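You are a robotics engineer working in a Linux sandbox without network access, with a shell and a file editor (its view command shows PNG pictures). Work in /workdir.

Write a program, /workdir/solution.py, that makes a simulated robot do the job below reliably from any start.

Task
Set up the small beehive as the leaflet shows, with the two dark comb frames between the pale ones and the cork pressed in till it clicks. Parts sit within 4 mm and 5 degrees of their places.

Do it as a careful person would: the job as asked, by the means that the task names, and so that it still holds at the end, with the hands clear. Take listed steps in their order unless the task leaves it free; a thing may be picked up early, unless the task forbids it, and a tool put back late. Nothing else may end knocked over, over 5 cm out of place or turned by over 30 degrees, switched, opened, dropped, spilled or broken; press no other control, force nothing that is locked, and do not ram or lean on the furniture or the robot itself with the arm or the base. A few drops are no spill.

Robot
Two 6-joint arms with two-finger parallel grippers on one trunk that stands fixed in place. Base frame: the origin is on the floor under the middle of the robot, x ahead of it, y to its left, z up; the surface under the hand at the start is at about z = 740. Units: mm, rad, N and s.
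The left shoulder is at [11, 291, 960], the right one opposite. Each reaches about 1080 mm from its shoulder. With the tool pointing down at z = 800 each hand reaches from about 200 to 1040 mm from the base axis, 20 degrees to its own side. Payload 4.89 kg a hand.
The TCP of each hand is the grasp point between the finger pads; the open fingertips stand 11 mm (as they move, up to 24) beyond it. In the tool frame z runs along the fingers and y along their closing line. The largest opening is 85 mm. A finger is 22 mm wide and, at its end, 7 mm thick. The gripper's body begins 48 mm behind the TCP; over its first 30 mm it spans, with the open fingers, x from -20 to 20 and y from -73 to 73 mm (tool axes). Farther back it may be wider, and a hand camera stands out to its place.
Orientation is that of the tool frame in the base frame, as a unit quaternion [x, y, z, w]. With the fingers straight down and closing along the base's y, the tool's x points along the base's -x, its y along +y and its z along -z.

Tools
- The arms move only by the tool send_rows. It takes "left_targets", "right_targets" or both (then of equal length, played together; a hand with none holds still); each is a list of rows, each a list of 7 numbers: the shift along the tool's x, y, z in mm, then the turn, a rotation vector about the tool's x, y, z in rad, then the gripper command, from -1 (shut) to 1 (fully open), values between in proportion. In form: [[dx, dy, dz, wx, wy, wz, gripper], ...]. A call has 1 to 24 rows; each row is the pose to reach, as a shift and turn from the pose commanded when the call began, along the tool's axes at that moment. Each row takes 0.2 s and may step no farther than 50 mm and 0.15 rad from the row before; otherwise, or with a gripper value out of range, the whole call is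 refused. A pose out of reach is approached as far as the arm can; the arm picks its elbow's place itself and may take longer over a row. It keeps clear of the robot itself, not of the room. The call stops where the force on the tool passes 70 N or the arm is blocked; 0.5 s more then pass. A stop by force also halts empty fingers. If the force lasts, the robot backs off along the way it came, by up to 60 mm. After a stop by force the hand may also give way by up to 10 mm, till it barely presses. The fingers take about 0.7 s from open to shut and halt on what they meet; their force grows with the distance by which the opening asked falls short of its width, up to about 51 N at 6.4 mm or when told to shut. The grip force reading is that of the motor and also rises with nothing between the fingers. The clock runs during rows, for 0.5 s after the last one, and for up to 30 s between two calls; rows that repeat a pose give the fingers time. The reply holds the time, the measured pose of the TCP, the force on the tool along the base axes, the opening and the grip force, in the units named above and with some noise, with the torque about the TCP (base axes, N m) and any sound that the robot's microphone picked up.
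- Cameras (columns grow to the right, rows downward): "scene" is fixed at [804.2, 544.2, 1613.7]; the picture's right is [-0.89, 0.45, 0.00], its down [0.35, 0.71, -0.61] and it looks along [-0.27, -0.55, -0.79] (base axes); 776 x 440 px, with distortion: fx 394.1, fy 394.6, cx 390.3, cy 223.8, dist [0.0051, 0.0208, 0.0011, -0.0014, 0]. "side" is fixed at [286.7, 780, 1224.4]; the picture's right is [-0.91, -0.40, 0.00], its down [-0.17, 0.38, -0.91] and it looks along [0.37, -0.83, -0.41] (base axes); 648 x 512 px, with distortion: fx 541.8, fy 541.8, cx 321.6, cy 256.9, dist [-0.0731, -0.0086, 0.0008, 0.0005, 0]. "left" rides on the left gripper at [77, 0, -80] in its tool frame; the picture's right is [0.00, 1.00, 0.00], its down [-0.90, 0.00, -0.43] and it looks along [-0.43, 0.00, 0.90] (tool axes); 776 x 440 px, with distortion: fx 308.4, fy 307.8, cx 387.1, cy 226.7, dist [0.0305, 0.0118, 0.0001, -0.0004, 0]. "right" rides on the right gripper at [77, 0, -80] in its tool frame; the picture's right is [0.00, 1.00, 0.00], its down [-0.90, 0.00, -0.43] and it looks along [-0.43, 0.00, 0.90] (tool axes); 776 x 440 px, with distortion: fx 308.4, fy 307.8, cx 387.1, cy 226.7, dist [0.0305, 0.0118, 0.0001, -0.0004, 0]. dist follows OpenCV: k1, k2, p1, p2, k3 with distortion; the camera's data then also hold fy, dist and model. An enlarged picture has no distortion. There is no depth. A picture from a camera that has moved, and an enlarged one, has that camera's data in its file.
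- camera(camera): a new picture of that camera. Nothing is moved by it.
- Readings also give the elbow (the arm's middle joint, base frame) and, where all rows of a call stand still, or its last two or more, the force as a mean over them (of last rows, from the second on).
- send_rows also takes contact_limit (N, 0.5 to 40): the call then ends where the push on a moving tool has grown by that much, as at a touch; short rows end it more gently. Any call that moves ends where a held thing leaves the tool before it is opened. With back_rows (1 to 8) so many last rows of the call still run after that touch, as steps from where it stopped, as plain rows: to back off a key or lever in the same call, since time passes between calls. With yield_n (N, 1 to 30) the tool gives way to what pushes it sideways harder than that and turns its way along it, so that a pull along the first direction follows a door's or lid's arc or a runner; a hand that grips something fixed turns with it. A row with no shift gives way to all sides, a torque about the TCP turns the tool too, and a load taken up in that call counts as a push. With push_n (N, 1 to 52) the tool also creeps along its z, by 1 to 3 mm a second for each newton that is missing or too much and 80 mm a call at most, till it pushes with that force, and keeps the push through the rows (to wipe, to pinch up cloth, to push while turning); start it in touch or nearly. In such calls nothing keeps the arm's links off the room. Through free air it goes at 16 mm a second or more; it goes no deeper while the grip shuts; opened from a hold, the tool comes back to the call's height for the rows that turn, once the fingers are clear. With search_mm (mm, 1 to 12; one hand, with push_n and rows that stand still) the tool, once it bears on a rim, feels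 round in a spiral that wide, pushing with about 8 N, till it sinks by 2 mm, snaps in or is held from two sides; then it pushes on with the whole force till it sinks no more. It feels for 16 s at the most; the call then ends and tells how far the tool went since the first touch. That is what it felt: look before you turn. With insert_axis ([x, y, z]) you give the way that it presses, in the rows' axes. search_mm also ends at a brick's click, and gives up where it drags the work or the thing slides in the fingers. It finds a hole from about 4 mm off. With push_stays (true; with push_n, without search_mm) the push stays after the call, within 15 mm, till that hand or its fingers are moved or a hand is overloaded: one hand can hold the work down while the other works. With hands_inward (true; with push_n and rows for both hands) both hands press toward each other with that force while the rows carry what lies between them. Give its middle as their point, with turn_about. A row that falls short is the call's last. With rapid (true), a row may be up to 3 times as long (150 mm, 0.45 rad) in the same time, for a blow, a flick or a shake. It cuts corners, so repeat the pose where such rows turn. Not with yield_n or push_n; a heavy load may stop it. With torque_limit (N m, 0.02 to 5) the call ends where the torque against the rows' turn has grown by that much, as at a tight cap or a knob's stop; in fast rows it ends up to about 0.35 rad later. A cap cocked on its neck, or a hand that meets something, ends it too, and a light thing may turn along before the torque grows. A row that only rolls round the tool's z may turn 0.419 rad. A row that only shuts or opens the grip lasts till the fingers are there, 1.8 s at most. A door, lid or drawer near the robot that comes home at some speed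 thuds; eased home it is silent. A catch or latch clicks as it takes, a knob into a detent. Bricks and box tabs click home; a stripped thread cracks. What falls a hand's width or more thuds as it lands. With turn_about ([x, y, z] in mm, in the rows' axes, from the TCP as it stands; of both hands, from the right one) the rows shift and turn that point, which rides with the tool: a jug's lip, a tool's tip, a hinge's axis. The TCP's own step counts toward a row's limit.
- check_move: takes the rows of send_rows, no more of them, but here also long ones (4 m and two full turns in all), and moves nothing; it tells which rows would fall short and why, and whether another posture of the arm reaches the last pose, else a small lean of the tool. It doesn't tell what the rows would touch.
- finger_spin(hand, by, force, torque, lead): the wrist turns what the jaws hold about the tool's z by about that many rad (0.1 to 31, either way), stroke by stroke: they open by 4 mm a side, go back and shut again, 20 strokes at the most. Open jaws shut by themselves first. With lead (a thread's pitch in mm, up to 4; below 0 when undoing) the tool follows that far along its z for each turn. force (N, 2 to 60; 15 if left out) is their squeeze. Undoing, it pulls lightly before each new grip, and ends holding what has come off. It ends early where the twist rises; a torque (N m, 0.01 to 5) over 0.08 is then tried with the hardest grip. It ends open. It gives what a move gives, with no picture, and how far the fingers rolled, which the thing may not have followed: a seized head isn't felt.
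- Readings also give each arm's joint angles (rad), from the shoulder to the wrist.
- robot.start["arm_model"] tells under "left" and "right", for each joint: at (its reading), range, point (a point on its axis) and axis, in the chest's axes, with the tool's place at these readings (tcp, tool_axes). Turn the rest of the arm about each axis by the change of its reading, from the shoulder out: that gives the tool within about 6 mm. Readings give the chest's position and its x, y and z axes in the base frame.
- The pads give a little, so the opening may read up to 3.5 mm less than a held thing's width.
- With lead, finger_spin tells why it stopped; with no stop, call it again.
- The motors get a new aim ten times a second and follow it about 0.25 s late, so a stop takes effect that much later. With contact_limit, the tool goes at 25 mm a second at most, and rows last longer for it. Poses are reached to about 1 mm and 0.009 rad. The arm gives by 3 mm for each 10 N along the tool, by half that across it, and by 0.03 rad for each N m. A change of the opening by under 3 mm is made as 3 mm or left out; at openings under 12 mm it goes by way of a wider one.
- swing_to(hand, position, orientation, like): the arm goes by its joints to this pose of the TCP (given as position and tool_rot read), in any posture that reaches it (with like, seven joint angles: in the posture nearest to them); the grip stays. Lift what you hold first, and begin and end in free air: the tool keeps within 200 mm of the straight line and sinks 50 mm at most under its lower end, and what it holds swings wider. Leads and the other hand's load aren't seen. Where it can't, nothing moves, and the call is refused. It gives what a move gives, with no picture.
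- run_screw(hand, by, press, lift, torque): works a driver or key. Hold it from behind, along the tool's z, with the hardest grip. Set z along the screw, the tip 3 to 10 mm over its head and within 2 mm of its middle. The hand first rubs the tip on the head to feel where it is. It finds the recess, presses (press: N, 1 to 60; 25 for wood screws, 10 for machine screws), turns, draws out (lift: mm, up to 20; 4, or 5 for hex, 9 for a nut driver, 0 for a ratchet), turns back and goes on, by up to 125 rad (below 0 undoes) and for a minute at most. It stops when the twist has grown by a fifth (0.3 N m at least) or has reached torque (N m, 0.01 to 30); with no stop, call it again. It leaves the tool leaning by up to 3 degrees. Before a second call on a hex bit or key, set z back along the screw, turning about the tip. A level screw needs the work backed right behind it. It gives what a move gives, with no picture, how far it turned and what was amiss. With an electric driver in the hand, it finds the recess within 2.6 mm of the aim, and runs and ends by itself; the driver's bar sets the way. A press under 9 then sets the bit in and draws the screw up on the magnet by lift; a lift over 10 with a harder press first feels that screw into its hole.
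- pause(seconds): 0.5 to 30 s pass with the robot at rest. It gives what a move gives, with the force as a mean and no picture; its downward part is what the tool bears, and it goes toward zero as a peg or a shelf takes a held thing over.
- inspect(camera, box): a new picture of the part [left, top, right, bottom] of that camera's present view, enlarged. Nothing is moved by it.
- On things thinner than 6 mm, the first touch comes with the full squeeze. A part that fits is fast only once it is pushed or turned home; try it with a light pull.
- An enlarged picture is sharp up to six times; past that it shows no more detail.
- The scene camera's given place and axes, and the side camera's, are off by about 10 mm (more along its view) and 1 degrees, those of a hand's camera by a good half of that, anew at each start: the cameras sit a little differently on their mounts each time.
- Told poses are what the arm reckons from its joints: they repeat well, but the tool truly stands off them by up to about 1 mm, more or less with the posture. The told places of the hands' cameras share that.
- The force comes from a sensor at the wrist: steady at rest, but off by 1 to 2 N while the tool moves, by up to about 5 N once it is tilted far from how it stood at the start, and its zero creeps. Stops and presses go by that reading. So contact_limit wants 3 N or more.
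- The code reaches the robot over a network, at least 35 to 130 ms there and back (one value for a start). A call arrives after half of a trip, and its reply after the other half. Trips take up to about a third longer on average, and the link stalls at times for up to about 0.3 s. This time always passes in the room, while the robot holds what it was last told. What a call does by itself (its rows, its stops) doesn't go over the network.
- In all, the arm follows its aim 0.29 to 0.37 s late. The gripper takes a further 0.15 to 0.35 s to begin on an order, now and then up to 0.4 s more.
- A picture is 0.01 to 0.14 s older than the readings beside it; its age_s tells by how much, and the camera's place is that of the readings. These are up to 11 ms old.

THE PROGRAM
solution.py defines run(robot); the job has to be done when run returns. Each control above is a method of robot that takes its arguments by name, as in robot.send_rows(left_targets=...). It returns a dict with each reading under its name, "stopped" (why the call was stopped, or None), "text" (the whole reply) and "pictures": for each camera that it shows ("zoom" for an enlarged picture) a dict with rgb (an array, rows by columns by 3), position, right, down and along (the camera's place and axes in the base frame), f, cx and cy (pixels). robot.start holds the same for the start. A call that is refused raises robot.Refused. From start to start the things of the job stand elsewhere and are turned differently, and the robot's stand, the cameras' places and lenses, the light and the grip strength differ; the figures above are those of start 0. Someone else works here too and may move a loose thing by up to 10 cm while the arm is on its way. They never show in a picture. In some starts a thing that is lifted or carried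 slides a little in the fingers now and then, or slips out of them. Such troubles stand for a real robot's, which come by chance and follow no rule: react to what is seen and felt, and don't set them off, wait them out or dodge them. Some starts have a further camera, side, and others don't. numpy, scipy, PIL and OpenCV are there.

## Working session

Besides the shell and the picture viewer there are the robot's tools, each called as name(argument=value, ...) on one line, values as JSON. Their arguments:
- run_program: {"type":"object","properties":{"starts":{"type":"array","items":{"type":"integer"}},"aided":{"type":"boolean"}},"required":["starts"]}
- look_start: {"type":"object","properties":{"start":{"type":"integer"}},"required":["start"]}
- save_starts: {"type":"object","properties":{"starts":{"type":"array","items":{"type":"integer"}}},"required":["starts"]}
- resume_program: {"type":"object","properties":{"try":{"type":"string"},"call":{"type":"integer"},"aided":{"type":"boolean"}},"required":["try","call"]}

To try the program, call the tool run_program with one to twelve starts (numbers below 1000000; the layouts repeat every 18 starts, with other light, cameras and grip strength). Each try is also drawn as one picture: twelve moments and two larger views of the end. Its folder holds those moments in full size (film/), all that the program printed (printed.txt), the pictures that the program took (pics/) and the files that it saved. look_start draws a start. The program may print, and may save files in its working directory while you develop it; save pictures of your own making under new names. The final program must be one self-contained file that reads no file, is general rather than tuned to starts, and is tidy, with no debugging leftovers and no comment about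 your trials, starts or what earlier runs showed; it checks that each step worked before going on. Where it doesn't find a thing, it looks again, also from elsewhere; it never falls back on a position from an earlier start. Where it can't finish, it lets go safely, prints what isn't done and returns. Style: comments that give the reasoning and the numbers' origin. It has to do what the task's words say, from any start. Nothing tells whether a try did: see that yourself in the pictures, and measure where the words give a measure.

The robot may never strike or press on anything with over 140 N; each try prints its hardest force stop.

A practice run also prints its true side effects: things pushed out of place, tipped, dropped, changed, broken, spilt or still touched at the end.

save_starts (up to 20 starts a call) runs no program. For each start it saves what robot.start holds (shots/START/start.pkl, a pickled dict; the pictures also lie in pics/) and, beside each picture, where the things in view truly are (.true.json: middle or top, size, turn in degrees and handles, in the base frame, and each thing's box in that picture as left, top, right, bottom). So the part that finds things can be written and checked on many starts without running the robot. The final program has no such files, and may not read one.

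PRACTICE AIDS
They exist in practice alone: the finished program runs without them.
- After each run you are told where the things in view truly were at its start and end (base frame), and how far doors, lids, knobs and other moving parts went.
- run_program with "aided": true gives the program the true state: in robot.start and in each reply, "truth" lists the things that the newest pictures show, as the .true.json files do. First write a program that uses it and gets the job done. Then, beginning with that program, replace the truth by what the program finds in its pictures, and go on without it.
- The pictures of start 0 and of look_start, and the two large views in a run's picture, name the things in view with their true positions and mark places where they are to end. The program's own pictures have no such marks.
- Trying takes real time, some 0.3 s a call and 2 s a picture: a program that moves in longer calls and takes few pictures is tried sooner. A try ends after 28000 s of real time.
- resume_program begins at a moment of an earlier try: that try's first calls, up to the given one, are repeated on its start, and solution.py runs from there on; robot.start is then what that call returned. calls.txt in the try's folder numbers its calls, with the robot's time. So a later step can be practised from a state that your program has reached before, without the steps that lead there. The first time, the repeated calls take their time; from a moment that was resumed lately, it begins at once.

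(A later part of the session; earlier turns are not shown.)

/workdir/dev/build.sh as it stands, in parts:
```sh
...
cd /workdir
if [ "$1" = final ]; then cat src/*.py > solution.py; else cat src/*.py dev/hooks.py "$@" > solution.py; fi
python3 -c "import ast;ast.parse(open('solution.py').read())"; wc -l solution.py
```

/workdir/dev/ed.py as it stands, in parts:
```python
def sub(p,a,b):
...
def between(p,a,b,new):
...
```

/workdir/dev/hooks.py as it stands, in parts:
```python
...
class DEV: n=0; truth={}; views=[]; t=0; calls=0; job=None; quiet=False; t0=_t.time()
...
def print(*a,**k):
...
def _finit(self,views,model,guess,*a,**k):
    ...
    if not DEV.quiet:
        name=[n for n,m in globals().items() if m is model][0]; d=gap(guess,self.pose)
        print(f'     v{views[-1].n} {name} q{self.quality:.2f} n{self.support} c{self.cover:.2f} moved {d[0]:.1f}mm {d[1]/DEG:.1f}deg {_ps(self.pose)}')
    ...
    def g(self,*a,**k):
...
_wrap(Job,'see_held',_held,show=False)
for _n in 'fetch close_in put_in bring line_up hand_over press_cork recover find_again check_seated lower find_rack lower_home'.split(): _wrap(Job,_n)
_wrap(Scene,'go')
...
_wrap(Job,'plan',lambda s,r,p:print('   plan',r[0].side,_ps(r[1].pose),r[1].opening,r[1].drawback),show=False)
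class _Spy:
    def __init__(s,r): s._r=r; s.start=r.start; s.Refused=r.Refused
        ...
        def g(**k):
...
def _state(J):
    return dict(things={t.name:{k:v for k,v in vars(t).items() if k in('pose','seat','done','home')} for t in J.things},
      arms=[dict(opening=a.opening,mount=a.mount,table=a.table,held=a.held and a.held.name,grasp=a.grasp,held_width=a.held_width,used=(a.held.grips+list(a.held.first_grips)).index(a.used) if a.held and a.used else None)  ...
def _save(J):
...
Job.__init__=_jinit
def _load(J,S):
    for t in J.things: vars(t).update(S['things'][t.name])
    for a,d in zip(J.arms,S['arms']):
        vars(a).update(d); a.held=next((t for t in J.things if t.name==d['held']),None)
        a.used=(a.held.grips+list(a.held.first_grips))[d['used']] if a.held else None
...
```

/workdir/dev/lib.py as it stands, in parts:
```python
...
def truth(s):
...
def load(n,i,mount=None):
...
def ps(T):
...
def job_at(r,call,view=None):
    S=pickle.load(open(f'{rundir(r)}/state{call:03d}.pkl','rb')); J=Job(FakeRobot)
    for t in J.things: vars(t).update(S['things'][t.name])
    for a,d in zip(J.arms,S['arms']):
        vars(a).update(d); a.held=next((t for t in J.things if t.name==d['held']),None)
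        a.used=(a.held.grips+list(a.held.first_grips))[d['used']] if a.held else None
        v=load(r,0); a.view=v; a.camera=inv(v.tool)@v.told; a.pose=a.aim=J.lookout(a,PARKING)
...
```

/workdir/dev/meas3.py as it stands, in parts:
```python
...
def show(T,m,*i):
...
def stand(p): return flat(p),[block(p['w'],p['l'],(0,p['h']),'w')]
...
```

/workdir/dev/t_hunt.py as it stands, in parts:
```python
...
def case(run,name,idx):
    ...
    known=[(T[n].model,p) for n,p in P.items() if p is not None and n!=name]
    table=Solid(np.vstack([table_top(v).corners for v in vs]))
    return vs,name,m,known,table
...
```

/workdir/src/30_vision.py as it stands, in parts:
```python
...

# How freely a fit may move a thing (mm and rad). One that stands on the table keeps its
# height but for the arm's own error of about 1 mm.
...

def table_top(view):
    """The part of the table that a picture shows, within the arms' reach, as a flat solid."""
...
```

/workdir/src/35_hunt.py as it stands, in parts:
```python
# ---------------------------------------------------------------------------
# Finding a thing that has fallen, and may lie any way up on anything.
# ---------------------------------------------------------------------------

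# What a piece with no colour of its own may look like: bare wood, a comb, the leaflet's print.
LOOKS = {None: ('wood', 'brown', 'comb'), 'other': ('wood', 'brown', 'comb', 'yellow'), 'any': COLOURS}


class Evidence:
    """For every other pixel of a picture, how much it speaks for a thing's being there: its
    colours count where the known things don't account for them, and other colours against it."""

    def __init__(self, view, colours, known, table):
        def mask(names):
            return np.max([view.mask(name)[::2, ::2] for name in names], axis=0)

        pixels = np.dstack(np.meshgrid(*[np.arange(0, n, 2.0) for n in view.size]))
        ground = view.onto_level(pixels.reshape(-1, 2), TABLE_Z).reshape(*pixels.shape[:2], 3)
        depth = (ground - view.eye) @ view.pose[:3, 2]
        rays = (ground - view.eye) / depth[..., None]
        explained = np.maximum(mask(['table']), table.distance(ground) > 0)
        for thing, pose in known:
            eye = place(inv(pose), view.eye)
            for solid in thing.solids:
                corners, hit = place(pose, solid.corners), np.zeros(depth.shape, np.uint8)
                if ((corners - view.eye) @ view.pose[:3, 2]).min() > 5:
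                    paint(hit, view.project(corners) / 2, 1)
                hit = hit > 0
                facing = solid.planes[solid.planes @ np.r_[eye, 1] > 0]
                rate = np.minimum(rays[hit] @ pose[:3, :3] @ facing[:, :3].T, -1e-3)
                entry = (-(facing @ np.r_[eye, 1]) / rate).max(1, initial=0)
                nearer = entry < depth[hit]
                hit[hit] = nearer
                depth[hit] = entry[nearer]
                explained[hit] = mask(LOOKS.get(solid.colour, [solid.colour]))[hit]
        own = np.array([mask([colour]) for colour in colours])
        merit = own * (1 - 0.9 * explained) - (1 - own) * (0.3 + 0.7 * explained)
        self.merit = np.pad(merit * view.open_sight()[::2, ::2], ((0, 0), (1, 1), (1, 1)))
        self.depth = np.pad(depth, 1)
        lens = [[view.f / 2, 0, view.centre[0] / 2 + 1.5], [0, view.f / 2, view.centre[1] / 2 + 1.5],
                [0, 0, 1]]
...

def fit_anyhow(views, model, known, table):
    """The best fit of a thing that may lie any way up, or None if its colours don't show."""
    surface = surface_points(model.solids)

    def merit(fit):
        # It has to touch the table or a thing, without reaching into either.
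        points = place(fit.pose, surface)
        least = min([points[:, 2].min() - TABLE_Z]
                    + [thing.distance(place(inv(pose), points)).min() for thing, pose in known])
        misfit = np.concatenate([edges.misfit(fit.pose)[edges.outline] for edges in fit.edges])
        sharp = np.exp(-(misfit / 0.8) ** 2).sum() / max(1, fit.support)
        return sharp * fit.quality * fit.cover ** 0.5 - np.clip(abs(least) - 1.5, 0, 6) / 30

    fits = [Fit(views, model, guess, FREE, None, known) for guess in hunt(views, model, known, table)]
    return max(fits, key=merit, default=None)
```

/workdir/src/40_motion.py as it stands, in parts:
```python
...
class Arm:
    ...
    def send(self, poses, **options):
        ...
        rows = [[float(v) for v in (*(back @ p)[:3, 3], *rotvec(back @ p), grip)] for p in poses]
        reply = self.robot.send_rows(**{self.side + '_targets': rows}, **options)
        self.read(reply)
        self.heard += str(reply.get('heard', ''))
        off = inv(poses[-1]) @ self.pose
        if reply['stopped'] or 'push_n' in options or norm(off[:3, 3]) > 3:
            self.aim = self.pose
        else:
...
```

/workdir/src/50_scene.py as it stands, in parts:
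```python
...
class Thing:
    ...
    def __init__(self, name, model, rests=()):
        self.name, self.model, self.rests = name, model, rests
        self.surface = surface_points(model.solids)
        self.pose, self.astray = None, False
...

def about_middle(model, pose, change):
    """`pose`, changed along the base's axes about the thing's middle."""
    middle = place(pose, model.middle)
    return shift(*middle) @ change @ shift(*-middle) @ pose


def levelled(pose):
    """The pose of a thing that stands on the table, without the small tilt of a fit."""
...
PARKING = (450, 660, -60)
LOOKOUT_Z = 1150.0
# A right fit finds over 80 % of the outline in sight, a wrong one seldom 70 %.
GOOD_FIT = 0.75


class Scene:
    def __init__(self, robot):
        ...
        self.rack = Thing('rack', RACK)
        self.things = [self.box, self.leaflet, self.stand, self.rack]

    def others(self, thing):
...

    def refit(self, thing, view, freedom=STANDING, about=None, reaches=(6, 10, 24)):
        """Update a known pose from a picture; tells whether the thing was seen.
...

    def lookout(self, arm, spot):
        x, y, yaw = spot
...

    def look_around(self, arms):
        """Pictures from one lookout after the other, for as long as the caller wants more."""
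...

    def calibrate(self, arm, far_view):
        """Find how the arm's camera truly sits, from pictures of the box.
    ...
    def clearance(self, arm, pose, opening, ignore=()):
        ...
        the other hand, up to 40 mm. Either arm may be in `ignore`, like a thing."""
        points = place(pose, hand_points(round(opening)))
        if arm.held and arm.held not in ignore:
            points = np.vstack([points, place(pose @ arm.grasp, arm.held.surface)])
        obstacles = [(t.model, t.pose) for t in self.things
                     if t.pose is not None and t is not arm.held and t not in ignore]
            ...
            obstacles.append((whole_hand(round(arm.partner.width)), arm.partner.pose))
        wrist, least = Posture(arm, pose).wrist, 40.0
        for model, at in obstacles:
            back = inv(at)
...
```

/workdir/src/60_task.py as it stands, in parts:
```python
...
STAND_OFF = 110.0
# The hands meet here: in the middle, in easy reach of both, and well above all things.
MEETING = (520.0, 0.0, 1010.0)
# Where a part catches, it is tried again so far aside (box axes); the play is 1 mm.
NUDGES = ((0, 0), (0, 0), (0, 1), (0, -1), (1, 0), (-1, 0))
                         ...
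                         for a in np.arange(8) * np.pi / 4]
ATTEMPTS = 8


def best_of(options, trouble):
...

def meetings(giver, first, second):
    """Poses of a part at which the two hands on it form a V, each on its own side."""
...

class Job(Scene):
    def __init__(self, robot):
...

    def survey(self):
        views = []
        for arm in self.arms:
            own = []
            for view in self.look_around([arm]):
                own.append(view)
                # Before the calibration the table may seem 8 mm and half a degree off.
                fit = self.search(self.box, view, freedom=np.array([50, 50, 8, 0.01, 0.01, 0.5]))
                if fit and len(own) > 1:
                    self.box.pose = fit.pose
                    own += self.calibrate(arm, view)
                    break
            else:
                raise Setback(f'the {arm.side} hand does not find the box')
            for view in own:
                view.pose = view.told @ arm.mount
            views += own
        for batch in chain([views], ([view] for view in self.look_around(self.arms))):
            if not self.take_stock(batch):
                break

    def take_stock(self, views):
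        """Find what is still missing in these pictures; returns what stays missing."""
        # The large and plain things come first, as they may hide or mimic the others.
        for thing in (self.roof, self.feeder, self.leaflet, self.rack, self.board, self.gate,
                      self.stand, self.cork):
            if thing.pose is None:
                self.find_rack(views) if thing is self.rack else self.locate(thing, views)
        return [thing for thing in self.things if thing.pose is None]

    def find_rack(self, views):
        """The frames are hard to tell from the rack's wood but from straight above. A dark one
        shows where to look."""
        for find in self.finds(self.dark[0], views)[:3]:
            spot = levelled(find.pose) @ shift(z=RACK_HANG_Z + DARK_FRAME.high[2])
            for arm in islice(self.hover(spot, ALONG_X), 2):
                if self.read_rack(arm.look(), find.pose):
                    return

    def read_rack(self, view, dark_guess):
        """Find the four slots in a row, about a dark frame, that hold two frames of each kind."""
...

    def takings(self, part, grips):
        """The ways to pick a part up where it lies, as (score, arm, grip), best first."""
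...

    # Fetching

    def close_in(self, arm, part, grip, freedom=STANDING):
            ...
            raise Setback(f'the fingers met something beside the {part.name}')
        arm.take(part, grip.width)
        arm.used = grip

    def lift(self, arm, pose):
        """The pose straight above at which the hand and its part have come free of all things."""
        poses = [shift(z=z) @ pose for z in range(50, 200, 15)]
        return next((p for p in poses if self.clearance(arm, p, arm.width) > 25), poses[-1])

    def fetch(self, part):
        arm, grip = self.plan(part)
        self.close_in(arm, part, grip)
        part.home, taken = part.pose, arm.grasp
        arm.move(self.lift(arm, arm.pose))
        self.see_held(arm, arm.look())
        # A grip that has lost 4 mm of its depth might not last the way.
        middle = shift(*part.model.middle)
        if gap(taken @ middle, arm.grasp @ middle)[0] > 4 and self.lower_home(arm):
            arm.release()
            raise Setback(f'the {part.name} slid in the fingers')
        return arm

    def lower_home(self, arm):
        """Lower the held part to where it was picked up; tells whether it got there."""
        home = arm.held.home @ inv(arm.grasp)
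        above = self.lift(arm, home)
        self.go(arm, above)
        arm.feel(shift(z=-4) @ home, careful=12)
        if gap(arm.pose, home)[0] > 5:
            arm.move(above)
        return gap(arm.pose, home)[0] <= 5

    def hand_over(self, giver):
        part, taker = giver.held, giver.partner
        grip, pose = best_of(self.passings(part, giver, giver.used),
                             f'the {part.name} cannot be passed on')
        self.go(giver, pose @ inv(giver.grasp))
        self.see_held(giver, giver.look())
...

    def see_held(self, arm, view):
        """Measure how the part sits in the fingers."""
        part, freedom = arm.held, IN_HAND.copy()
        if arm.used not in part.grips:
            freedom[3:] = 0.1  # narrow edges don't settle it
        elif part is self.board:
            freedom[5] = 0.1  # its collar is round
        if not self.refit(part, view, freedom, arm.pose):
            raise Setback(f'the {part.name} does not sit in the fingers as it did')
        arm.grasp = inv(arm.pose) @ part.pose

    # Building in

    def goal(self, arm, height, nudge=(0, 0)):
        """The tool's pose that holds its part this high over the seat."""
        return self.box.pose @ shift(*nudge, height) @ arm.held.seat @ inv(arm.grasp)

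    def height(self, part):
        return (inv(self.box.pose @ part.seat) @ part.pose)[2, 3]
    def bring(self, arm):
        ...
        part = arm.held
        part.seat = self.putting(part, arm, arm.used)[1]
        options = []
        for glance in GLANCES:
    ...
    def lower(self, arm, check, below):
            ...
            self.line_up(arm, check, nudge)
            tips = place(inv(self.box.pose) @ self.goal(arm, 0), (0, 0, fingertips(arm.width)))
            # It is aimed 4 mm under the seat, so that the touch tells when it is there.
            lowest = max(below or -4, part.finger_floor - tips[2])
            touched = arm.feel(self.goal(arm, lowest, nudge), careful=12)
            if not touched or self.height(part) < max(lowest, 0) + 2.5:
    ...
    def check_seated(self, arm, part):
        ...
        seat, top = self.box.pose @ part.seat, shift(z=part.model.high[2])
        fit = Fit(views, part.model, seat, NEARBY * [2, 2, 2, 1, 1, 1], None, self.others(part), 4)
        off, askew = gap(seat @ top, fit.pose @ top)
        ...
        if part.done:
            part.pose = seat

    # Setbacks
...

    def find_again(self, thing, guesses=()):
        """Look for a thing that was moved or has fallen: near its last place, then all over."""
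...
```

```bash
cd /workdir && cp -r src /tmp/src_before && python3 - <<'E'
exec(open('dev/ed.py').read())
f='src/35_hunt.py'
between(f,"def fit_anyhow",None,'''def fit_anyhow(views, model, known, table):
    """The best fit of a thing that may lie any way up, or None if its colours don't show."""
    surface, rng = surface_points(model.solids), np.random.default_rng(0)

    def fit(guess):
        telling = sorted(views, key=lambda view: -len(view.shows(model, guess, known)[0])
                         / norm(view.eye - guess[:3, 3]))
        found = Fit(telling[:3], model, guess, FREE, None, known)
        misfit = np.concatenate([edges.misfit(found.pose)[edges.outline] for edges in found.edges])
        sharp = np.exp(-(misfit / 0.8) ** 2).sum() / max(1, found.support)
        # It has to touch the table or a thing, without reaching into either.
        points = place(found.pose, surface)
        least = min([points[:, 2].min() - TABLE_Z]
                    + [thing.distance(place(inv(pose), points)).min() for thing, pose in known])
        return sharp * found.quality * found.cover ** 0.5 - np.clip(abs(least) - 1.5, 0, 6) / 30, found

    fits = [fit(guess) for guess in hunt(views, model, known, table)]
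    if not fits:
        return None
    # A fit easily settles on an edge next to the right one, so the best is shaken and tried again.
    for shake in rng.normal(size=(16, 6)) * [4, 4, 4, 0.08, 0.08, 0.08]:
        best = max(fits, key=lambda rated: rated[0])[1]
        fits.append(fit(about_middle(model, best.pose, motion(shake))))
    return max(fits, key=lambda rated: rated[0])[1]


''')
f='src/30_vision.py'
between(f,"def table_top",None,'''def table_top(views):
    """The part of the table that the pictures show, within the arms' reach, as a flat solid."""
    greens = [cv2.erode(view.mask('table'), np.ones((7, 7), np.uint8)) for view in views]
    points = np.vstack([view.onto_level(np.argwhere(green[::4, ::4])[:, ::-1] * 4.0, TABLE_Z)
                        for view, green in zip(views, greens)])
    points = points[(points[:, 0] > 200) & (points[:, 0] < 1150) & (abs(points[:, 1]) < 800)]
    if len(points) < 100:
        return block((200, 1150), 800, 2000)
    outline = cv2.convexHull(points[:, :2].astype(np.float32))[:, 0]
    return Solid([(x, y, z) for x, y in outline for z in (0, 2000)])


''')
f='src/50_scene.py'
between(f,"def about_middle","def levelled","")
sub('src/30_vision.py',"# How freely a fit may move",'''def about_middle(model, pose, change):
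    """`pose`, changed along the base's axes about the thing's middle."""
    middle = place(pose, model.middle)
    return shift(*middle) @ change @ shift(*-middle) @ pose


# How freely a fit may move''')
sub(f,"table_top(view)","table_top([view])")
sub(f,"""        self.name, self.model, self.rests = name, model, rests
""","""        self.name, self.rests = name, rests
        self.model, self.usual_model, self.fallen_model = model, model, FALLEN.get(model, model)
""")
sub(f,"""        self.things = [self.box, self.leaflet, self.stand, self.rack]
""","""        self.things, self.table = [self.box, self.leaflet, self.stand, self.rack], None
""")
between(f,"    def refit","    def lookout",'''    def locate_anyhow(self, thing, views):
        """Find a thing in any attitude: roughly in these pictures, then from close by."""
        others = self.others(thing)
        fit = fit_anyhow(views, thing.fallen_model, others, self.table)
        if fit and fit.quality > 0.35:
            middle = place(fit.pose, thing.model.middle)
            close = list(islice(self.circle(shift(*middle)), 3))
            fit = fit_anyhow(close or views, thing.fallen_model, others, self.table)
            # Among other things and in their shade, a right fit may find only half its outline.
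            if fit and fit.quality > 0.5 and fit.cover > 0.3:
                thing.model, thing.pose = thing.fallen_model, fit.pose
        return thing.pose is not None

    def refit(self, thing, view, freedom=STANDING, about=None, reaches=(6, 10, 24)):
        """Update a known pose from a picture; tells whether the thing was seen.

        Under half its outline, right where it was, is enough to confirm it: an edge is easily
        lost against a like colour. A far reach can land on a neighbour's edge, so it is tried
        only in doubt, and has to do clearly better.
        """
        def fit(sigma, reach):
            found = Fit([view], thing.model, thing.pose, sigma, about, self.others(thing), reach)
            return found.quality * (found.support >= 20), found.pose

        quality, pose = fit(np.minimum(freedom, NEARBY), 4)
        for reach in reaches:
            if quality < 0.92:
                farther = fit(freedom, reach)
                if farther[0] > max(0.55, quality + (0.04 if farther[0] > GOOD_FIT else 0.2)):
                    quality, pose = farther
        if quality > 0.45:
            thing.pose = pose
        return quality > 0.45

''')
between(f,"    def look_around","    def calibrate",'''    def look_from(self, arm, poses):
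        """Pictures from one pose after the other, for as long as the caller wants more."""
        for pose in poses:
            if self.rate(arm, [pose], FULLY_OPEN) > -np.inf and not arm.held:
                arm.opening = FULLY_OPEN
                self.go(arm, pose)
                yield arm.look()

    def look_around(self, arms):
        for spot, arm in product(LOOKOUTS, arms):
            yield from self.look_from(arm, [self.lookout(arm, spot)])

    def hover(self, spot, yaws):
        """Bring one hand after the other over a spot (a level pose), the handiest first, and look."""
        options = [(arm, [over(spot, yaw)]) for arm, yaw in product(self.arms, yaws)]
        for arm, poses in sorted(options, key=lambda option: -self.rate(*option, FULLY_OPEN)):
            yield from ((arm, view) for view in self.look_from(arm, poses))

    def circle(self, spot):
        """Three pictures of a spot, from far enough apart to tell depth. More come from behind."""
        def merit(option):
            arm, poses = option
            eyes = [(pose @ arm.camera)[:3, 3] for pose in poses]
            hidden = [any(model.hides(place(inv(at), spot[None, :3, 3]), place(inv(at), eye))[0]
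                          for model, at in self.others(None)) for eye in eyes]
            return self.rate(arm, poses, FULLY_OPEN) - sum(hidden)

        options = [(arm, [over(spot, yaw) @ shift(*aside) for aside in TRIANGLE])
                   for arm, yaw in product(self.arms, np.arange(8) * np.pi / 4) if not arm.held]
        options.sort(key=merit, reverse=True)
        yield from self.look_from(*options[0])
        yield from self.look_from(*next(
            option for option in options if gap(option[1][1], options[0][1][1])[1] > 2))

''')
sub(f,"LOOKOUT_Z = 1150.0\n","LOOKOUT_Z = 1150.0\n# Steps aside (tool axes) that show a spot from directions some 40 degrees apart.\nTRIANGLE = ((0, -130), (110, 0), (0, 130))\n")
between(f,"        points = place(pose, hand_points(round(opening)))","        obstacles =","""        points, wrist = place(pose, hand_points(round(opening))), Posture(arm, pose).wrist
        least = min(40, wrist[:, 2].min() - WRIST_RADIUS - TABLE_Z)
        if arm.held and arm.held not in ignore:
            held = place(pose @ arm.grasp, arm.held.surface)
            points, least = np.vstack([points, held]), min(least, held[:, 2].min() - TABLE_Z)
""")
sub(f,"        wrist, least = Posture(arm, pose).wrist, 40.0\n","")

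open('src/55_parts.py','w').write('''# ---------------------------------------------------------------------------
# The parts: how each is gripped, and where it goes.
# ---------------------------------------------------------------------------

X, Y, Z = np.eye(3)


class Grip:
    """A way to hold a part where it is `width` wide: the tool's pose in the part's frame. The
    fingers come with `room` mm on each side; `drawback` counts against it when one is chosen."""

    def __init__(self, pose, width, room, drawback):
        self.pose, self.width, self.opening, self.drawback = pose, width, width + 2 * room, drawback


def pinches(spots, width, way, across, depths=(0,), swings=(0,), cants=(0,), rooms=(9,)):
    """The grips that come along `way` and close along `across`, with the camera on either side.

    They are swung about the closing line and canted against it (degrees), and the fingertips
    end one of `depths` beyond one of `spots`. In each list, the first is liked best.
    """
    attitude, grips = np.eye(4), []
    attitude[:3, :3] = np.array([np.cross(across, way), across, way]).T
    for spot, depth, swing, cant, room, roll in product(spots, depths, swings, cants, rooms, (0, np.pi)):
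        pose = (shift(*spot) @ attitude @ turn(y=swing * DEG) @ turn(x=cant * DEG) @ turn(z=roll)
                @ shift(z=depth - fingertips(width)))
        amiss = norm(np.subtract(spot, spots[0])) / 4 + depths[0] - depth + 2 * abs(cant) + rooms[0] - room
        grips.append(Grip(pose, width, room, amiss / 40))
    return grips


def both_ways(*values):
    return [0] + [side * value for value in values for side in (1, -1)]


def all_round(step):
    """Closing lines across a round part."""
    return [np.array([np.cos(a), np.sin(a), 0]) for a in np.arange(0, 180, step) * DEG]


class Part(Thing):
    """A thing to be built in, at one of its `seats` (box frame), which are alike but for a turn.

    It is put in with one of `grips`, or with one of `odd_grips` if it has fallen or stands in
    a corner. `first_grips` only serve to pick it up and pass it to the other hand.
    It is lined up at each of `checks`, heights above the seat that lie a few mm over an edge on
    which it could catch, and is carried to `entry` (box axes) from the first of them.
    The fingertips go no lower than `finger_floor` (box frame).
    """

    def __init__(self, name, model, rests, seat, checks, grips, odd_grips, first_grips=(),
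                 turns=2, entry=(0, 0, 30), finger_floor=0.0):
        super().__init__(name, model, rests)
        self.grips, self.odd_grips, self.first_grips = grips, odd_grips, first_grips
        self.checks, self.finger_floor = checks, finger_floor
        self.entry = shift(*entry) @ shift(z=checks[0])
        self.seats = [seat @ turn(z=2 * np.pi * k / turns) for k in range(turns)]
        self.seat, self.home, self.done = None, None, False

    def admits(self, grip):
        """Whether the open hand keeps clear of the part itself."""
        hand, points = whole_hand(round(grip.opening)), hand_points(round(grip.opening))
        return min(self.model.distance(place(grip.pose, points)).min(),
                   hand.distance(place(inv(grip.pose), self.surface)).min()) > 1


def frame_part(name, model, notch_x):
    # The grip is 18 mm deep, as a part may slide in it; deeper, the fingers get too thick for
    # the 14 mm between two frames. Only 7 mm lie between the first notch's frame and the liner:
    # that frame is let go when the fingertips are 1 mm over the liner, and sinks the last bit.
    by_bar = pinches([(0, 0, 74)], 22, -Z, X)
    askew = pinches([(0, y, 86) for y in both_ways(20)], 22, -Z, X, (10, 4), both_ways(20), rooms=(9, 2))
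    # Lying flat, it offers only the ends of its bar; on edge, whichever side is up.
    first = []
    for side, face in product((-1, 1), repeat=2):
        first += pinches([(0, side * y, 86) for y in (72, 76)], 12, face * X, Z, (7, 2),
                         both_ways(20, 40), both_ways(10), (9, 3))
    for side in (-1, 1):
        first += pinches([(0, side * 60, 86)], 22, -side * Y, X, (8,), both_ways(30, 50), rooms=(9, 3))
        first += pinches([(0, side * 52, z) for z in (40, 10)], 16, -side * Y, X, (10,),
                         both_ways(25, 50), rooms=(9, 3))
    first += pinches([(0, y, 7) for y in both_ways(35)], 16, Z, X, (10,), both_ways(35, 55), rooms=(9, 3))
    seat_z = NOTCH_Z - 80
    return Part(name, model, spins(shift(z=RACK_HANG_Z), 180, 10), shift(notch_x, 0, seat_z),
                (RIM_Z - seat_z + 8, RIM_Z - NOTCH_Z + 3), by_bar, askew, first,
                finger_floor=LEDGE_Z + 1 if notch_x == NOTCH_X[0] else 0)


def feeder_part():
    # Lying on its side, its bar can just be reached through the mouth, by a hand that leans far.
    slanting = pinches([(0, y, 100) for y in (0,)], 12, -Z, Y, (18, 15, 12), both_ways(15, 30, 45))
    outside = pinches([(0, 0, 10)], 42, Z, X, (12,), both_ways(35, 55))
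    for side in (-1, 1):
        outside += pinches([(0, side * 53, z) for z in (50, 20)], 43, -side * Y, X, (12,),
                           both_ways(25, 50), rooms=(9, 3))
    return Part('feeder', FEEDER, spins(through=180), shift(BAY_X, 0, FLOOR_Z),
                (RIM_Z - FLOOR_Z + 10, LEDGE_Z - FLOOR_Z + 3),
                pinches([(0, 0, 76)], 12, -Z, Y), slanting, outside)


def gate_part():
    # The hand leans away from the wall. Its camera sees the guides only from the knob's side.
    by_knob = pinches([(0, -17, 69)], 22, -Z, X, swings=(12,))
    by_knob[1].drawback = 1
    knob_up = pinches([(0, -19, 78)], 22, -Z, X, (7, 4), (30, 45, 60), both_ways(8), (9, 3))
    # It mostly lies on its knob, 74.5 degrees from upright. Then only its back can be got at, and
    # that has to go against the box: one hand picks it up by the edges, the other takes the knob.
    first = pinches([(0, -2, z) for z in (38, 30, 46)], 40, -Z, X, (9, 6),
                    np.arange(-22.5, -320, -13), both_ways(3, 8), (9, 3))
    for side in (-1, 1):
        first += pinches([(side * 10, -2, 35)], 4, -side * X, Y, (6,), both_ways(25, 50), rooms=(9, 4))
    return Part('gate', GATE, spins(shift(y=42, z=3.5) @ turn(x=74.5 * DEG)),
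                shift(GUIDES_X, WALL_Y - 0.3, FLOOR_Z), (GUIDES_TOP_Z - FLOOR_Z + 4,),
                by_knob, knob_up, first, turns=1, entry=(0, -20, 15))


def board_part():
    # Gripped along its length, the board lets the camera look past its edge at the rim.
    by_collar = pinches([(0, 0, 9.5)], 44, -Z, X)
    askew = [grip for across in all_round(30)
             for grip in pinches([(0, 0, 17)], 44, -Z, across, (7, 3), both_ways(20), rooms=(9, 3))]
    by_edge = [grip for inward, far in ((X, 94), (-X, 94), (Y, 62), (-Y, 62))
               for grip in pinches([4 * Z - far * inward], 8, inward, Z, (15, 8), both_ways(25, 50))]
    return Part('crown board', BOARD, spins(through=180), shift(z=LEDGE_Z), (RIM_Z - LEDGE_Z + 4,),
                by_collar, askew, by_edge)


def cork_part():
    by_head = [grip for across in all_round(45) for grip in pinches([(0, 0, 8)], 34, -Z, across)]
    slanting = [grip for across in all_round(15)
                for grip in pinches([(0, 0, 19)], 34, -Z, across, (6,), both_ways(35, 50), rooms=(9, 3))]
    by_shank = [grip for across in all_round(30)
                for grip in pinches([(0, 0, 3)], 26, Z, across, (2,), both_ways(35), rooms=(9, 3))]
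    return Part('cork', CORK, spins(through=1), shift(z=LEDGE_Z + 12), (16,),
                by_head, slanting, by_shank, turns=8, finger_floor=LEDGE_Z + 24 + 1)


def roof_part():
    askew = pinches([(x, 0, 82) for x in both_ways(25)], 18, -Z, Y, (10, 6), both_ways(25, 45))
    return Part('roof', ROOF, spins(through=180), shift(z=108), (RIM_Z - 108 + 6,),
                pinches([(0, 0, 70)], 18, -Z, Y), askew)


def parts():
    """The parts in the leaflet's order."""
    return [frame_part('first pale frame', PALE_FRAME, NOTCH_X[0]),
            frame_part('second pale frame', PALE_FRAME, NOTCH_X[3]),
            frame_part('first dark frame', DARK_FRAME, NOTCH_X[1]),
            frame_part('second dark frame', DARK_FRAME, NOTCH_X[2]),
            feeder_part(), gate_part(), board_part(), cork_part(), roof_part()]


'''.replace("[(0, y, 100) for y in (0,)]","[(0, 0, 100)]"))
E
cat > /tmp/a.py <<'E'
exec(open('/workdir/dev/lib.py').read())
t=time.time(); P=parts(); print(time.time()-t)
for p in P[3:]:
    print(p.name,[(len(g),sum(p.admits(x) for x in g)) for g in (p.grips,p.odd_grips,p.first_grips)])
old=[shift(0,-17,69)@turn(x=12*DEG)@upright(0,0,0,y)@shift(z=-fingertips(22)) for y in (-np.pi/2,np.pi/2)]
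print([[np.round(gap(o,g.pose),2) for o in old] for g in P[5].grips],[g.drawback for g in P[5].grips])
print(sorted({round(np.arccos(-(P[5].rests[0]@g.pose)[2,2])/DEG) for g in P[5].first_grips if g.drawback==0}))
E
python3 /tmp/a.py; sed -n '/def press_cork/,/def check_seated/p' src/60_task.py | tail -18
```

```text
0.6801037788391113
second dark frame [(2, np.int64(2)), (72, np.int64(72)), (1140, np.int64(732))]
feeder [(2, np.int64(2)), (42, np.int64(26)), (90, np.int64(90))]
gate [(2, np.int64(2)), (72, np.int64(64)), (2800, np.int64(2604))]
crown board [(2, np.int64(2)), (144, np.int64(120)), (80, np.int64(72))]
cork [(8, np.int64(8)), (240, np.int64(240)), (72, np.int64(72))]
roof [(2, np.int64(2)), (60, np.int64(56)), (0, 0)]
[[array([0., 0.]), array([0.  , 3.14])], [array([0.  , 3.14]), array([0., 0.])]] [np.float64(0.0), 1]
[0, 13, 26, 39, 52, 65, 78, 84, 90, 91, 96, 102, 104, 117, 126, 130, 139, 143, 152, 156, 165, 169, 178]
        # The arm gives under the push, and has to unbend before it moves on.
        arm.send([arm.aim] * 8, push_n=1)

    def put_in(self, arm):
        part = arm.held
        self.bring(arm)
        arm.heard = ''
        for check, below in zip(part.checks, (*part.checks[1:], 0)):
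            self.lower(arm, check, below)
        arm.release()
        if part is self.cork:
            self.press_cork(arm)
        arm.back_off(STAND_OFF)
        self.check_seated(arm, part)
        if not part.done:
            raise Setback(f'the {part.name} is not home')

    def check_seated(self, arm, part):
```

```bash
cd /workdir && python3 - <<'E'
exec(open('dev/ed.py').read())
sub('src/55_parts.py',"by_knob[1].drawback = 1","by_knob[0].drawback = 1")
sub('src/55_parts.py',"np.arange(-22.5, -320, -13)","np.arange(-48.5, -310, -13)")
f='src/60_task.py'
between(f,"# The hands meet here","# Where a part catches","""# The hands meet this high, in the middle, and this far in from the table's near edge.
MEETING_Z, MEETING_IN = 1000.0, 170.0
""")
sub(f,"ATTEMPTS = 8\n","ATTEMPTS = 8\nALONG_X = (-np.pi / 2, np.pi / 2)  # the yaws at which the fingers close along a spot's x\n")
between(f,"def meetings","class Job",'''def meetings(spot, giver, first, second):
    """Poses of a part at which the two hands on it form a V, each on its own side."""
    a, b = -first.pose[:3, 2], -second.pose[:3, 2]
    if abs(a @ b) > 0.9:
        return []
    up, across = (a + b) / norm(a + b), giver.sign * (a - b) / norm(a - b)
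    attitude = np.eye(4)
    attitude[:3, :3] = np.cross(across, up), across, up
    return [spot @ turn(z=yaw * DEG) @ turn(x=tilt * DEG) @ attitude @ shift(*-second.pose[:3, 3])
            for yaw, tilt in product(both_ways(30), both_ways(15))]


''')
between(f,"    def survey","    def read_rack",'''    def survey(self):
        """Calibrate both cameras, and find all things."""
        views = []
        for arm in self.arms:
            own = []
            for view in self.look_around([arm]):
                own.append(view)
                # Before the calibration the table may seem 8 mm and half a degree off.
                fit = self.search(self.box, view, freedom=np.array([50, 50, 8, 0.01, 0.01, 0.5]))
                if fit and len(own) > 1:
                    self.box.pose = fit.pose
                    own += self.calibrate(arm, view)
                    break
            else:
                raise Setback(f'the {arm.side} hand does not find the box')
            for view in own:
                view.pose = view.told @ arm.mount
            views += own
        self.table = table_top(views)
        # The large and plain things come first, as they may hide or mimic the others.
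        wanted = (self.roof, self.feeder, self.leaflet, self.rack, self.board, self.gate,
                  self.stand, self.cork)
        for batch in chain([views], ([view] for view in self.look_around(self.arms))):
            for thing in wanted:
                if thing.pose is None:
                    self.find_rack(batch) if thing is self.rack else self.locate(thing, batch)
                # The gate is so light and lopsided that it may lie anyhow.
                if thing is self.gate and thing.pose is None and batch is views:
                    self.locate_anyhow(thing, views)
            if all(thing.pose is not None for thing in wanted):
                return
        if self.rack.pose is None:
            raise Setback('the frames are not to be found')

    def find_rack(self, views):
        """The frames are hard to tell from the rack's wood but from straight above. A dark one
        shows where to look."""
        for find in self.finds(self.dark[0], views)[:3]:
            spot = levelled(find.pose) @ shift(z=RACK_HANG_Z + DARK_FRAME.high[2])
            for _, view in islice(self.hover(spot, ALONG_X), 2):
                if self.read_rack(view, find.pose):
                    return

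''')
between(f,"    def takings","    # Fetching",'''    def takings(self, part, arm, grips):
        """The ways for an arm to pick a part up where it lies, as (score, grip); the plain grips
        and the upright hands come first."""
        leans = [np.arccos(np.clip(-part.pose[2, :3] @ grip.pose[:3, 2], -1, 1)) for grip in grips]
        for lean, grip in sorted(zip(leans, grips), key=lambda way: way[0] / 3 + way[1].drawback):
            pick = part.pose @ grip.pose
            # The arm is true to about 1 mm, so the fingertips stay 2 mm over the table.
            if (lean < 68 * DEG and place(pick, hand_points(grip.width))[:, 2].min() > TABLE_Z + 2
                    and part.admits(grip)):
                poses = [pick @ shift(z=-back) for back in (0, 20, 50, STAND_OFF)]
                poses += [shift(z=up) @ pick for up in (40, part.model.high[2] + 50)]
                score = self.rate(arm, poses, grip.opening, [part]) - lean / 3 - grip.drawback
                if score > -np.inf:
                    yield score, grip

    def least_height(self, part, tool, opening):
        """How high a tool has to stay over this pose, for the fingers to keep off their floor."""
        return part.finger_floor - place(inv(self.box.pose) @ tool, hand_points(round(opening)))[:, 2].min()

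    def putting(self, part, arm, grip):
        """The seat that suits this arm and grip best, as (score, seat)."""
        options = []
        for seat in part.seats:
            put, above = self.box.pose @ seat @ grip.pose, self.box.pose @ part.entry @ seat
            # The usual grips are known to fit, though with next to no room.
            put = shift(z=max(0, self.least_height(part, put, grip.width) + 1)) @ put
            score = min(self.rate(arm, [put], None if grip in part.grips else grip.width + 4, [part]),
                        self.rate(arm, [above @ grip.pose], grip.width, [part]))
            if score > -np.inf:
                options.append((score + self.box_sight(arm, part, above, grip) / 2, seat))
        return max(options, key=lambda option: option[0], default=(-np.inf, None))

    def passings(self, part, giver, first):
        """The ways to pass a part on, as (score, the other hand's grip, the part's pose)."""
        options, taker = [], giver.partner
        spot = shift(np.clip(self.table.corners[:, 0].min() + MEETING_IN, 500, 660), 0, MEETING_Z)
        for second in part.grips:
            fingers = place(inv(first.pose) @ second.pose, hand_points(round(second.opening)))
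            clear = whole_hand(round(first.width + 7)).distance(fingers).min()
            if clear > 5:
                score = self.putting(part, taker, second)[0] - second.drawback + min(clear / 15, 1)
                for pose in meetings(spot, giver, first, second):
                    taking = [pose @ second.pose @ shift(z=-back) for back in (0, STAND_OFF)]
                    options.append((score + self.rate(giver, [pose @ first.pose], first.width, [part])
                                    + self.rate(taker, taking, second.opening, [part]), second, pose))
        return options

    def ways(self, part, arm, grips):
        """The pickings from which a part can get to its seat, as (score, arm, grip)."""
        for score, grip in self.takings(part, arm, grips):
            onward = self.passings(part, arm, grip) if grips is part.first_grips else [
                self.putting(part, arm, grip)]
            score += max((way[0] for way in onward), default=-np.inf)
            if score > -np.inf:
                yield score, arm, grip

    def plan(self, part):
        """The arm and the grip to pick a part up with, that suit the whole way best."""
        for grips in (part.grips, part.odd_grips, part.first_grips):
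            options = [way for arm in self.arms for way in islice(self.ways(part, arm, grips), 12)]
            if options:
                break
        return best_of(options, f'no arm can take the {part.name} as it lies')

''')
between(f,"        arm.take(part, grip.width)","    def hand_over",'''        arm.take(part, grip.width)
        arm.used = grip
        part.model = part.fallen_model if grip in part.first_grips else part.usual_model

    def lift(self, arm, pose):
        """The pose straight above at which the hand and its part have come free of all things."""
        poses = [shift(z=z) @ pose for z in range(50, 200, 15)]
        poses = [pose for pose in poses if Posture(arm, pose).spare > 0] or poses[:1]
        return next((p for p in poses if self.clearance(arm, p, arm.width) > 25), poses[-1])

    def fetch(self, part):
        arm, grip = self.plan(part)
        self.close_in(arm, part, grip)
        part.home, taken = part.pose, arm.grasp
        arm.move(self.lift(arm, arm.pose))
        self.see_held(arm, arm.look())
        # A grip that has lost half its depth might not last the way.
        slid = (arm.grasp @ inv(taken))[2, 3]
        if slid > 9 and grip in part.grips and self.put_back(arm):
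            raise Setback(f'the {part.name} slid in the fingers')
        return arm

    def put_back(self, arm):
        """Set the held part down where it was picked up; tells whether it got there."""
        home = arm.held.home @ inv(arm.grasp)
        above = self.lift(arm, home)
        self.go(arm, above)
        arm.feel(shift(z=-4) @ home, careful=12)
        if gap(arm.pose, home)[0] > 5:
            arm.move(above)
            return False
        arm.release()
        self.get_clear(arm)
        return True

''')
between(f,"    def see_held","    # Building in",'''    def see_held(self, arm, view):
        """Measure how the part sits in the fingers; it may have swung round between them."""
        part, freedom = arm.held, IN_HAND.copy()
        if arm.used in part.first_grips:
            freedom[3:] = 0.1  # narrow edges don't settle it
        elif part is self.board:
            freedom[5] = 0.1  # its collar is round
        if not self.refit(part, view, freedom, arm.pose):
            pads = arm.pose @ shift(z=fingertips(arm.width) - 8)
            fit = max((Fit([view], part.model, pads @ turn(y=swing * DEG) @ inv(pads) @ part.pose,
                           freedom, arm.pose, self.others(part)) for swing in range(-90, 91, 10)),
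                      key=lambda fit: fit.quality * min(fit.support, 60))
            if fit.quality < 0.6 or fit.support < 20:
                raise Setback(f'the {part.name} does not sit in the fingers as it did')
            part.pose = fit.pose
        arm.grasp = inv(arm.pose) @ part.pose

''')
sub(f,"        part.seat = self.putting(part, arm, arm.used)[1]\n","        part.seat, = best_of([self.putting(part, arm, arm.used)], f'the {part.name} cannot be put in')\n")
between(f,"            tips = place(inv(self.box.pose)","            touched =","""            # It is aimed 4 mm under the seat, so that the touch tells when it is there.
            lowest = max(below or -4, self.least_height(part, self.goal(arm, 0), arm.width))
""")
sub(f,"        fit = Fit(views, part.model, seat,","        fit = Fit(views, part.usual_model, seat,")
sub(f,"            part.pose = seat\n","            part.model, part.pose = part.usual_model, seat\n")
between(f,"    def find_again",None,'''    def find_again(self, thing):
        """Look for a thing that was moved or has fallen: near its last place, then all over."""
        last, views = thing.pose, []
        near = [] if last is None else self.circle(shift(*thing.middle[:2], TABLE_Z + RIM_Z))
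        thing.pose = None
        try:
            for view in chain(near, self.look_around(self.arms)):
                views.append(view)
                if thing is self.box:
                    found = self.locate(thing, [view])
                else:
                    found = len(views) % 3 == 0 and self.locate_anyhow(thing, views[-6:])
                if found:
                    return
            raise Setback(f'the {thing.name} is not to be found')
        finally:
            thing.pose = last if thing.pose is None else thing.pose

    def recover(self, part):
        """Get the hands clear, and find out how things stand now."""
        for arm in sorted(self.arms, key=lambda arm: arm.held is not None):
            self.get_clear(arm)
        if self.box.astray:
            if self.holder():
                self.put_back(self.holder())
            for built_in in self.parts:
                built_in.pose = None if built_in.done else built_in.pose
            self.find_again(self.box)
            self.box.astray = False
            self.follow_box()
        if self.holder() or part.done:
            return
        # What slips out just over its seat may well have dropped into it.
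        if part.seat is not None and norm((part.pose - self.box.pose @ part.seat)[:2, 3]) < 30:
            spot = levelled(self.box.pose @ part.seat) @ shift(z=RIM_Z - 50)
            for arm, _ in islice(self.hover(spot, ALONG_X), 1):
                self.check_seated(arm, part)
        if not part.done:
            self.find_again(part)

    def holder(self):
        return next((arm for arm in self.arms if arm.held), None)

    def build_in(self, part, again):
        if again or part.pose is None:
            self.recover(part)
        if not part.done:
            arm = self.holder() or self.fetch(part)
            self.put_in(self.hand_over(arm) if arm.used in part.first_grips else arm)

    def leave(self):
        """Put down what is still held, and take both hands away."""
        for arm in sorted(self.arms, key=lambda arm: arm.held is not None):
            self.get_clear(arm)
            if arm.held and not self.put_back(arm):
                raise Setback(f'the {arm.held.name} cannot be put back')
        for arm in self.arms:
            self.park(arm)


def persist(step):
    """Try a step, which is told whether this is a renewed try; tells whether it worked at last."""
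    for attempt in range(ATTEMPTS):
        try:
            step(attempt > 0)
            return True
        except Setback as trouble:
            print(f'Setback: {trouble}.')
    return False


def run(robot):
    job = Job(robot)
    if persist(lambda again: job.survey()):
        for part in job.parts:
            if not persist(lambda again: job.build_in(part, again)):
                break
    persist(lambda again: job.leave())
    missing = [part.name for part in job.parts if not part.done]
    print('Not built in: ' + ', '.join(missing) + '.' if missing else 'The hive is set up.')
''')
f='src/40_motion.py'
sub(f,"""        reply = self.robot.send_rows(**{self.side + '_targets': rows}, **options)
""","""        try:
            reply = self.robot.send_rows(**{self.side + '_targets': rows}, **options)
        except self.robot.Refused as refusal:
            self.aim = self.pose
            raise Setback(f'a move was refused: {refusal}') from None
""")
h='dev/hooks.py'
sub(h,"find_rack lower_home","find_rack put_back locate_anyhow")
sub(h,"(a.held.grips+list(a.held.first_grips)).index","(a.held.grips+a.held.odd_grips+list(a.held.first_grips)).index")
sub(h,"(a.held.grips+list(a.held.first_grips))[d","(a.held.grips+a.held.odd_grips+list(a.held.first_grips))[d")
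sub(h,"    return dict(things={t.name:{k:v for k,v in vars(t).items() if k in('pose','seat','done','home')} for t in J.things},","    return dict(table=J.table and J.table.corners,fallen=[t.name for t in J.things if t.model is not t.usual_model],things={t.name:{k:v for k,v in vars(t).items() if k in('pose','seat','done','home')} for t in J.things},")
sub(h,"def _load(J,S):\n","def _load(J,S):\n    J.table=Solid(S['table']) if S.get('table') is not None else block((330,1100),700,2000)\n    for t in J.things: t.model=t.fallen_model if t.name in S.get('fallen',()) else t.usual_model\n")
sub(h,"name=[n for n,m in globals().items() if m is model][0]","name=([n for n,m in globals().items() if m is model]+['FALLEN'])[0]")
sub(h,"class _Spy:","""_fa=fit_anyhow
def fit_anyhow(views,model,known,table):
    q=DEV.quiet; DEV.quiet=True
    try: f=_fa(views,model,known,table)
    finally: DEV.quiet=q
    for v in views: v.fits=[(f,model)] if f else []
    if f:
        mid=place(f.pose,model.middle); tr=min(DEV.truth.get('now',[]),key=lambda t:norm(t['centre']-mid),default=None)
        print('   ANYHOW',[v.n for v in views],f'q{f.quality:.2f} c{f.cover:.2f}',mid,'tilt',round(np.arccos(f.pose[2,2].clip(-1,1))/DEG),tr and (tr['name'],mid-tr['centre'],tr.get('tilt')))
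    else: print('   ANYHOW none')
    return f
class _Spy:""")
l='dev/lib.py'
sub(l,"(a.held.grips+list(a.held.first_grips))[d","(a.held.grips+a.held.odd_grips+list(a.held.first_grips))[d")
sub(l,"    for t in J.things: vars(t).update(S['things'][t.name])\n","    for t in J.things: vars(t).update(S['things'][t.name]); t.model=t.fallen_model if t.name in S.get('fallen',()) else t.usual_model\n    J.table=Solid(S['table']) if S.get('table') is not None else table_top([load(r,i) for i in range(10)])\n")
sub('dev/t_hunt.py',"Solid(np.vstack([table_top(v).corners for v in vs]))","table_top(vs)")
E
cat dev/resume.sh; cat > dev/t_plan.py <<'E'
exec(open('/workdir/dev/lib.py').read())
import os
seen=set()
for d in sorted(glob.glob('/workdir/runs/0*_start*'),reverse=True):
    st=sorted(glob.glob(d+'/state*.pkl')); s=int(d.split('start')[1]); r=int(os.path.basename(d)[:3])
    if not st or s%18 in seen or (len(sys.argv)>1 and str(s%18) not in sys.argv[1:]): continue
    try: J=job_at(f'{r}:{s}',int(st[0][-7:-4]))
    except Exception as e: continue
    if any(p.done for p in J.parts): continue
    seen.add(s%18); out=[]
    for p in J.parts:
        t=time.time()
        if p.pose is None: out.append('NONE'); continue
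        try:
            a,g=J.plan(p); pick=p.pose@g.pose
            out.append(f"{a.side[0]}{'' if g in p.grips else 'O' if g in p.odd_grips else 'F'}"+(f"(d{g.drawback:.2f} l{np.arccos(-pick[2,2])/DEG:.0f} c{J.clearance(a,pick,g.opening,[p,a.partner]):.0f} {time.time()-t:.0f}s)" if g not in p.grips else ''))
            p.seat=p.seats[0]
        except Setback as e: out.append('FAIL:'+p.name); p.seat=p.seats[0]
        p.done=True; J.follow_box()
    print(s%18,f'table x {J.table.corners[:,0].min():.0f}..{J.table.corners[:,0].max():.0f} y {J.table.corners[:,1].min():.0f}..{J.table.corners[:,1].max():.0f}',*out)
E
python3 dev/t_plan.py
```

```text
#!/bin/bash
# usage: resume.sh RUN:START CALL [body]  -> builds solution.py that goes on from that state
cd /workdir
python3 - "$@" <<'P'
import sys,glob,base64,pickle,zlib
r,s=sys.argv[1].split(':'); d=glob.glob(f'/workdir/runs/{int(r):03d}_start{s}')[0]
b=base64.b64encode(zlib.compress(open(f'{d}/state{int(sys.argv[2]):03d}.pkl','rb').read())).decode()
body=sys.argv[3] if len(sys.argv)>3 else 'J.assemble()'
open('/workdir/dev/_res.py','w').write(f'''
def dev_run(robot):
    robot.start={{'chest position':[0,0,960],'chest axes':np.eye(3),**robot.start}}
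    robot.start['pictures']={{s:{{'rgb':np.zeros((440,776,3))}} for s in ('left','right')}}
    DEV.calls={int(sys.argv[2])}
    J=Job(robot); _load(J,_p.loads(_z.decompress(_b64.b64decode('{b}')))); [a.look() for a in J.arms]
    {body}
''')
print(d.split('/')[-1])
P
dev/build.sh dev/_res.py
8 table x 423..1121 y -644..639 r r r r l lF(d0.00 l0 c40 2s) r l l
4 table x 469..1150 y -638..642 r r r r r lF(d0.12 l0 c5 2s) r l l
15 table x 319..1025 y -644..663 r r r r l NONE r l l
0 table x 371..1070 y -752..544 r r r r r lF(d0.00 l0 c4 4s) r l l
11 table x 321..1017 y -749..546 r r r r r lF(d0.00 l0 c16 3s) r l l
10 table x 317..1012 y -638..637 r r r r r lF(d0.12 l0 c8 2s) r l l
9 table x 262..977 y -764..563 r r r r r lF(d0.00 l0 c10 3s) r l r
7 table x 322..1019 y -637..637 r r r r r lF(d0.12 l0 c15 3s) r l l
5 table x 370..1080 y -694..611 r r r r r rF(d0.00 l0 c31 4s) r l r
3 table x 307..1035 y -640..638 r r r r r lF(d0.00 l0 c40 4s) r l l
2 table x 457..1150 y -608..711 r r r r l lF(d0.23 l13 c30 5s) r l l
1 table x 363..1068 y -688..604 r r r r l lF(d0.00 l0 c40 2s) r l l
14 table x 413..1123 y -666..651 r r r r l lF(d0.00 l0 c16 4s) r l l
13 table x 417..1143 y -698..597 r r r r l FAIL:gate r l l
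12 table x 367..1082 y -714..606 r r r r r rF(d0.05 l13 c2 4s) r l l
6 table x 369..1077 y -659..636 r r r NONE l lF(d0.00 l0 c40 4s) r l l
```

```bash
cd /workdir && cat > /tmp/a.py <<'E'
exec(open('/workdir/dev/lib.py').read())
st=sorted(glob.glob('/workdir/runs/014_start13/state*.pkl')); J=job_at('14:13',int(st[-1][-7:-4])); p=J.gate
print(ps(p.pose),ps(J.box.pose),ps(J.stand.pose),ps(J.roof.pose),ps(J.leaflet.pose))
for arm in J.arms:
    T=list(J.takings(p,arm,p.first_grips)); print(arm.side,len(T))
    for s,g in T[:6]:
        pick=p.pose@g.pose; print(round(s,2),g.drawback,g.opening,np.arccos(-pick[2,2])/DEG,J.clearance(arm,pick,g.opening,[p,arm.partner]),max([w[0] for w in J.passings(p,arm,g)],default=None))
    print([J.putting(p,arm,g)[0] for g in p.grips])
E
python3 /tmp/a.py; ls runs/014_start13/state*; python3 dev/vm.py 14:13 3 4
```

```text
(611.4,74.0,744.5 h-90.0 t0.0,-74.6) (539.4,-95.5,740.0 h83.3 t-0.1,-0.1) (749.6,257.6,740.5 h-0.1 t-0.0,-0.1) (557.3,259.7,740.2 h86.6 t-0.2,-0.1) (860.3,189.0,740.3 h-77.8 t-0.0,0.0)
left 6
0.04 0.375 46 13.282994171562319 1.948712653094475 6.874285368136466
0.69 0.375 46 13.282994171562319 1.948712653094475 6.972940673801018
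-0.06 0.425 46 13.282994171562319 1.0398119244102872 6.81956623290907
0.58 0.425 46 13.282994171562319 1.0398119244102872 6.918057378464868
-0.2 0.425 46 26.107359950403694 2.353492176626361 6.767696658158586
0.6 0.425 46 26.107359950403694 2.353492176626361 6.880500561239248
[np.float64(2.3763224351415113), np.float64(2.1520082092000017)]
right 6
0.37 0.375 46 13.282994171562319 1.948712653094475 7.098839876354379
0.58 0.375 46 13.282994171562319 1.948712653094475 7.201191458389843
0.26 0.425 46 13.282994171562319 1.0398119244102872 7.044155183478945
0.47 0.425 46 13.282994171562319 1.0398119244102872 7.14636716943044
0.27 0.425 46 26.107359950403694 2.353492176626361 6.9889867859641335
0.49 0.425 46 26.107359950403694 2.353492176626361 7.110690312503905
[np.float64(2.546315764432686), np.float64(1.9152582862305048)]
runs/014_start13/state034.pkl
runs/014_start13/state044.pkl
runs/014_start13/state061.pkl
runs/014_start13/state070.pkl
runs/014_start13/state085.pkl
runs/014_start13/state094.pkl
runs/014_start13/state110.pkl
runs/014_start13/state119.pkl
runs/014_start13/state135.pkl
runs/014_start13/state145.pkl
runs/014_start13/state161.pkl
runs/014_start13/state165.pkl
runs/014_start13/state169.pkl
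runs/014_start13/state172.pkl
runs/014_start13/state175.pkl
```

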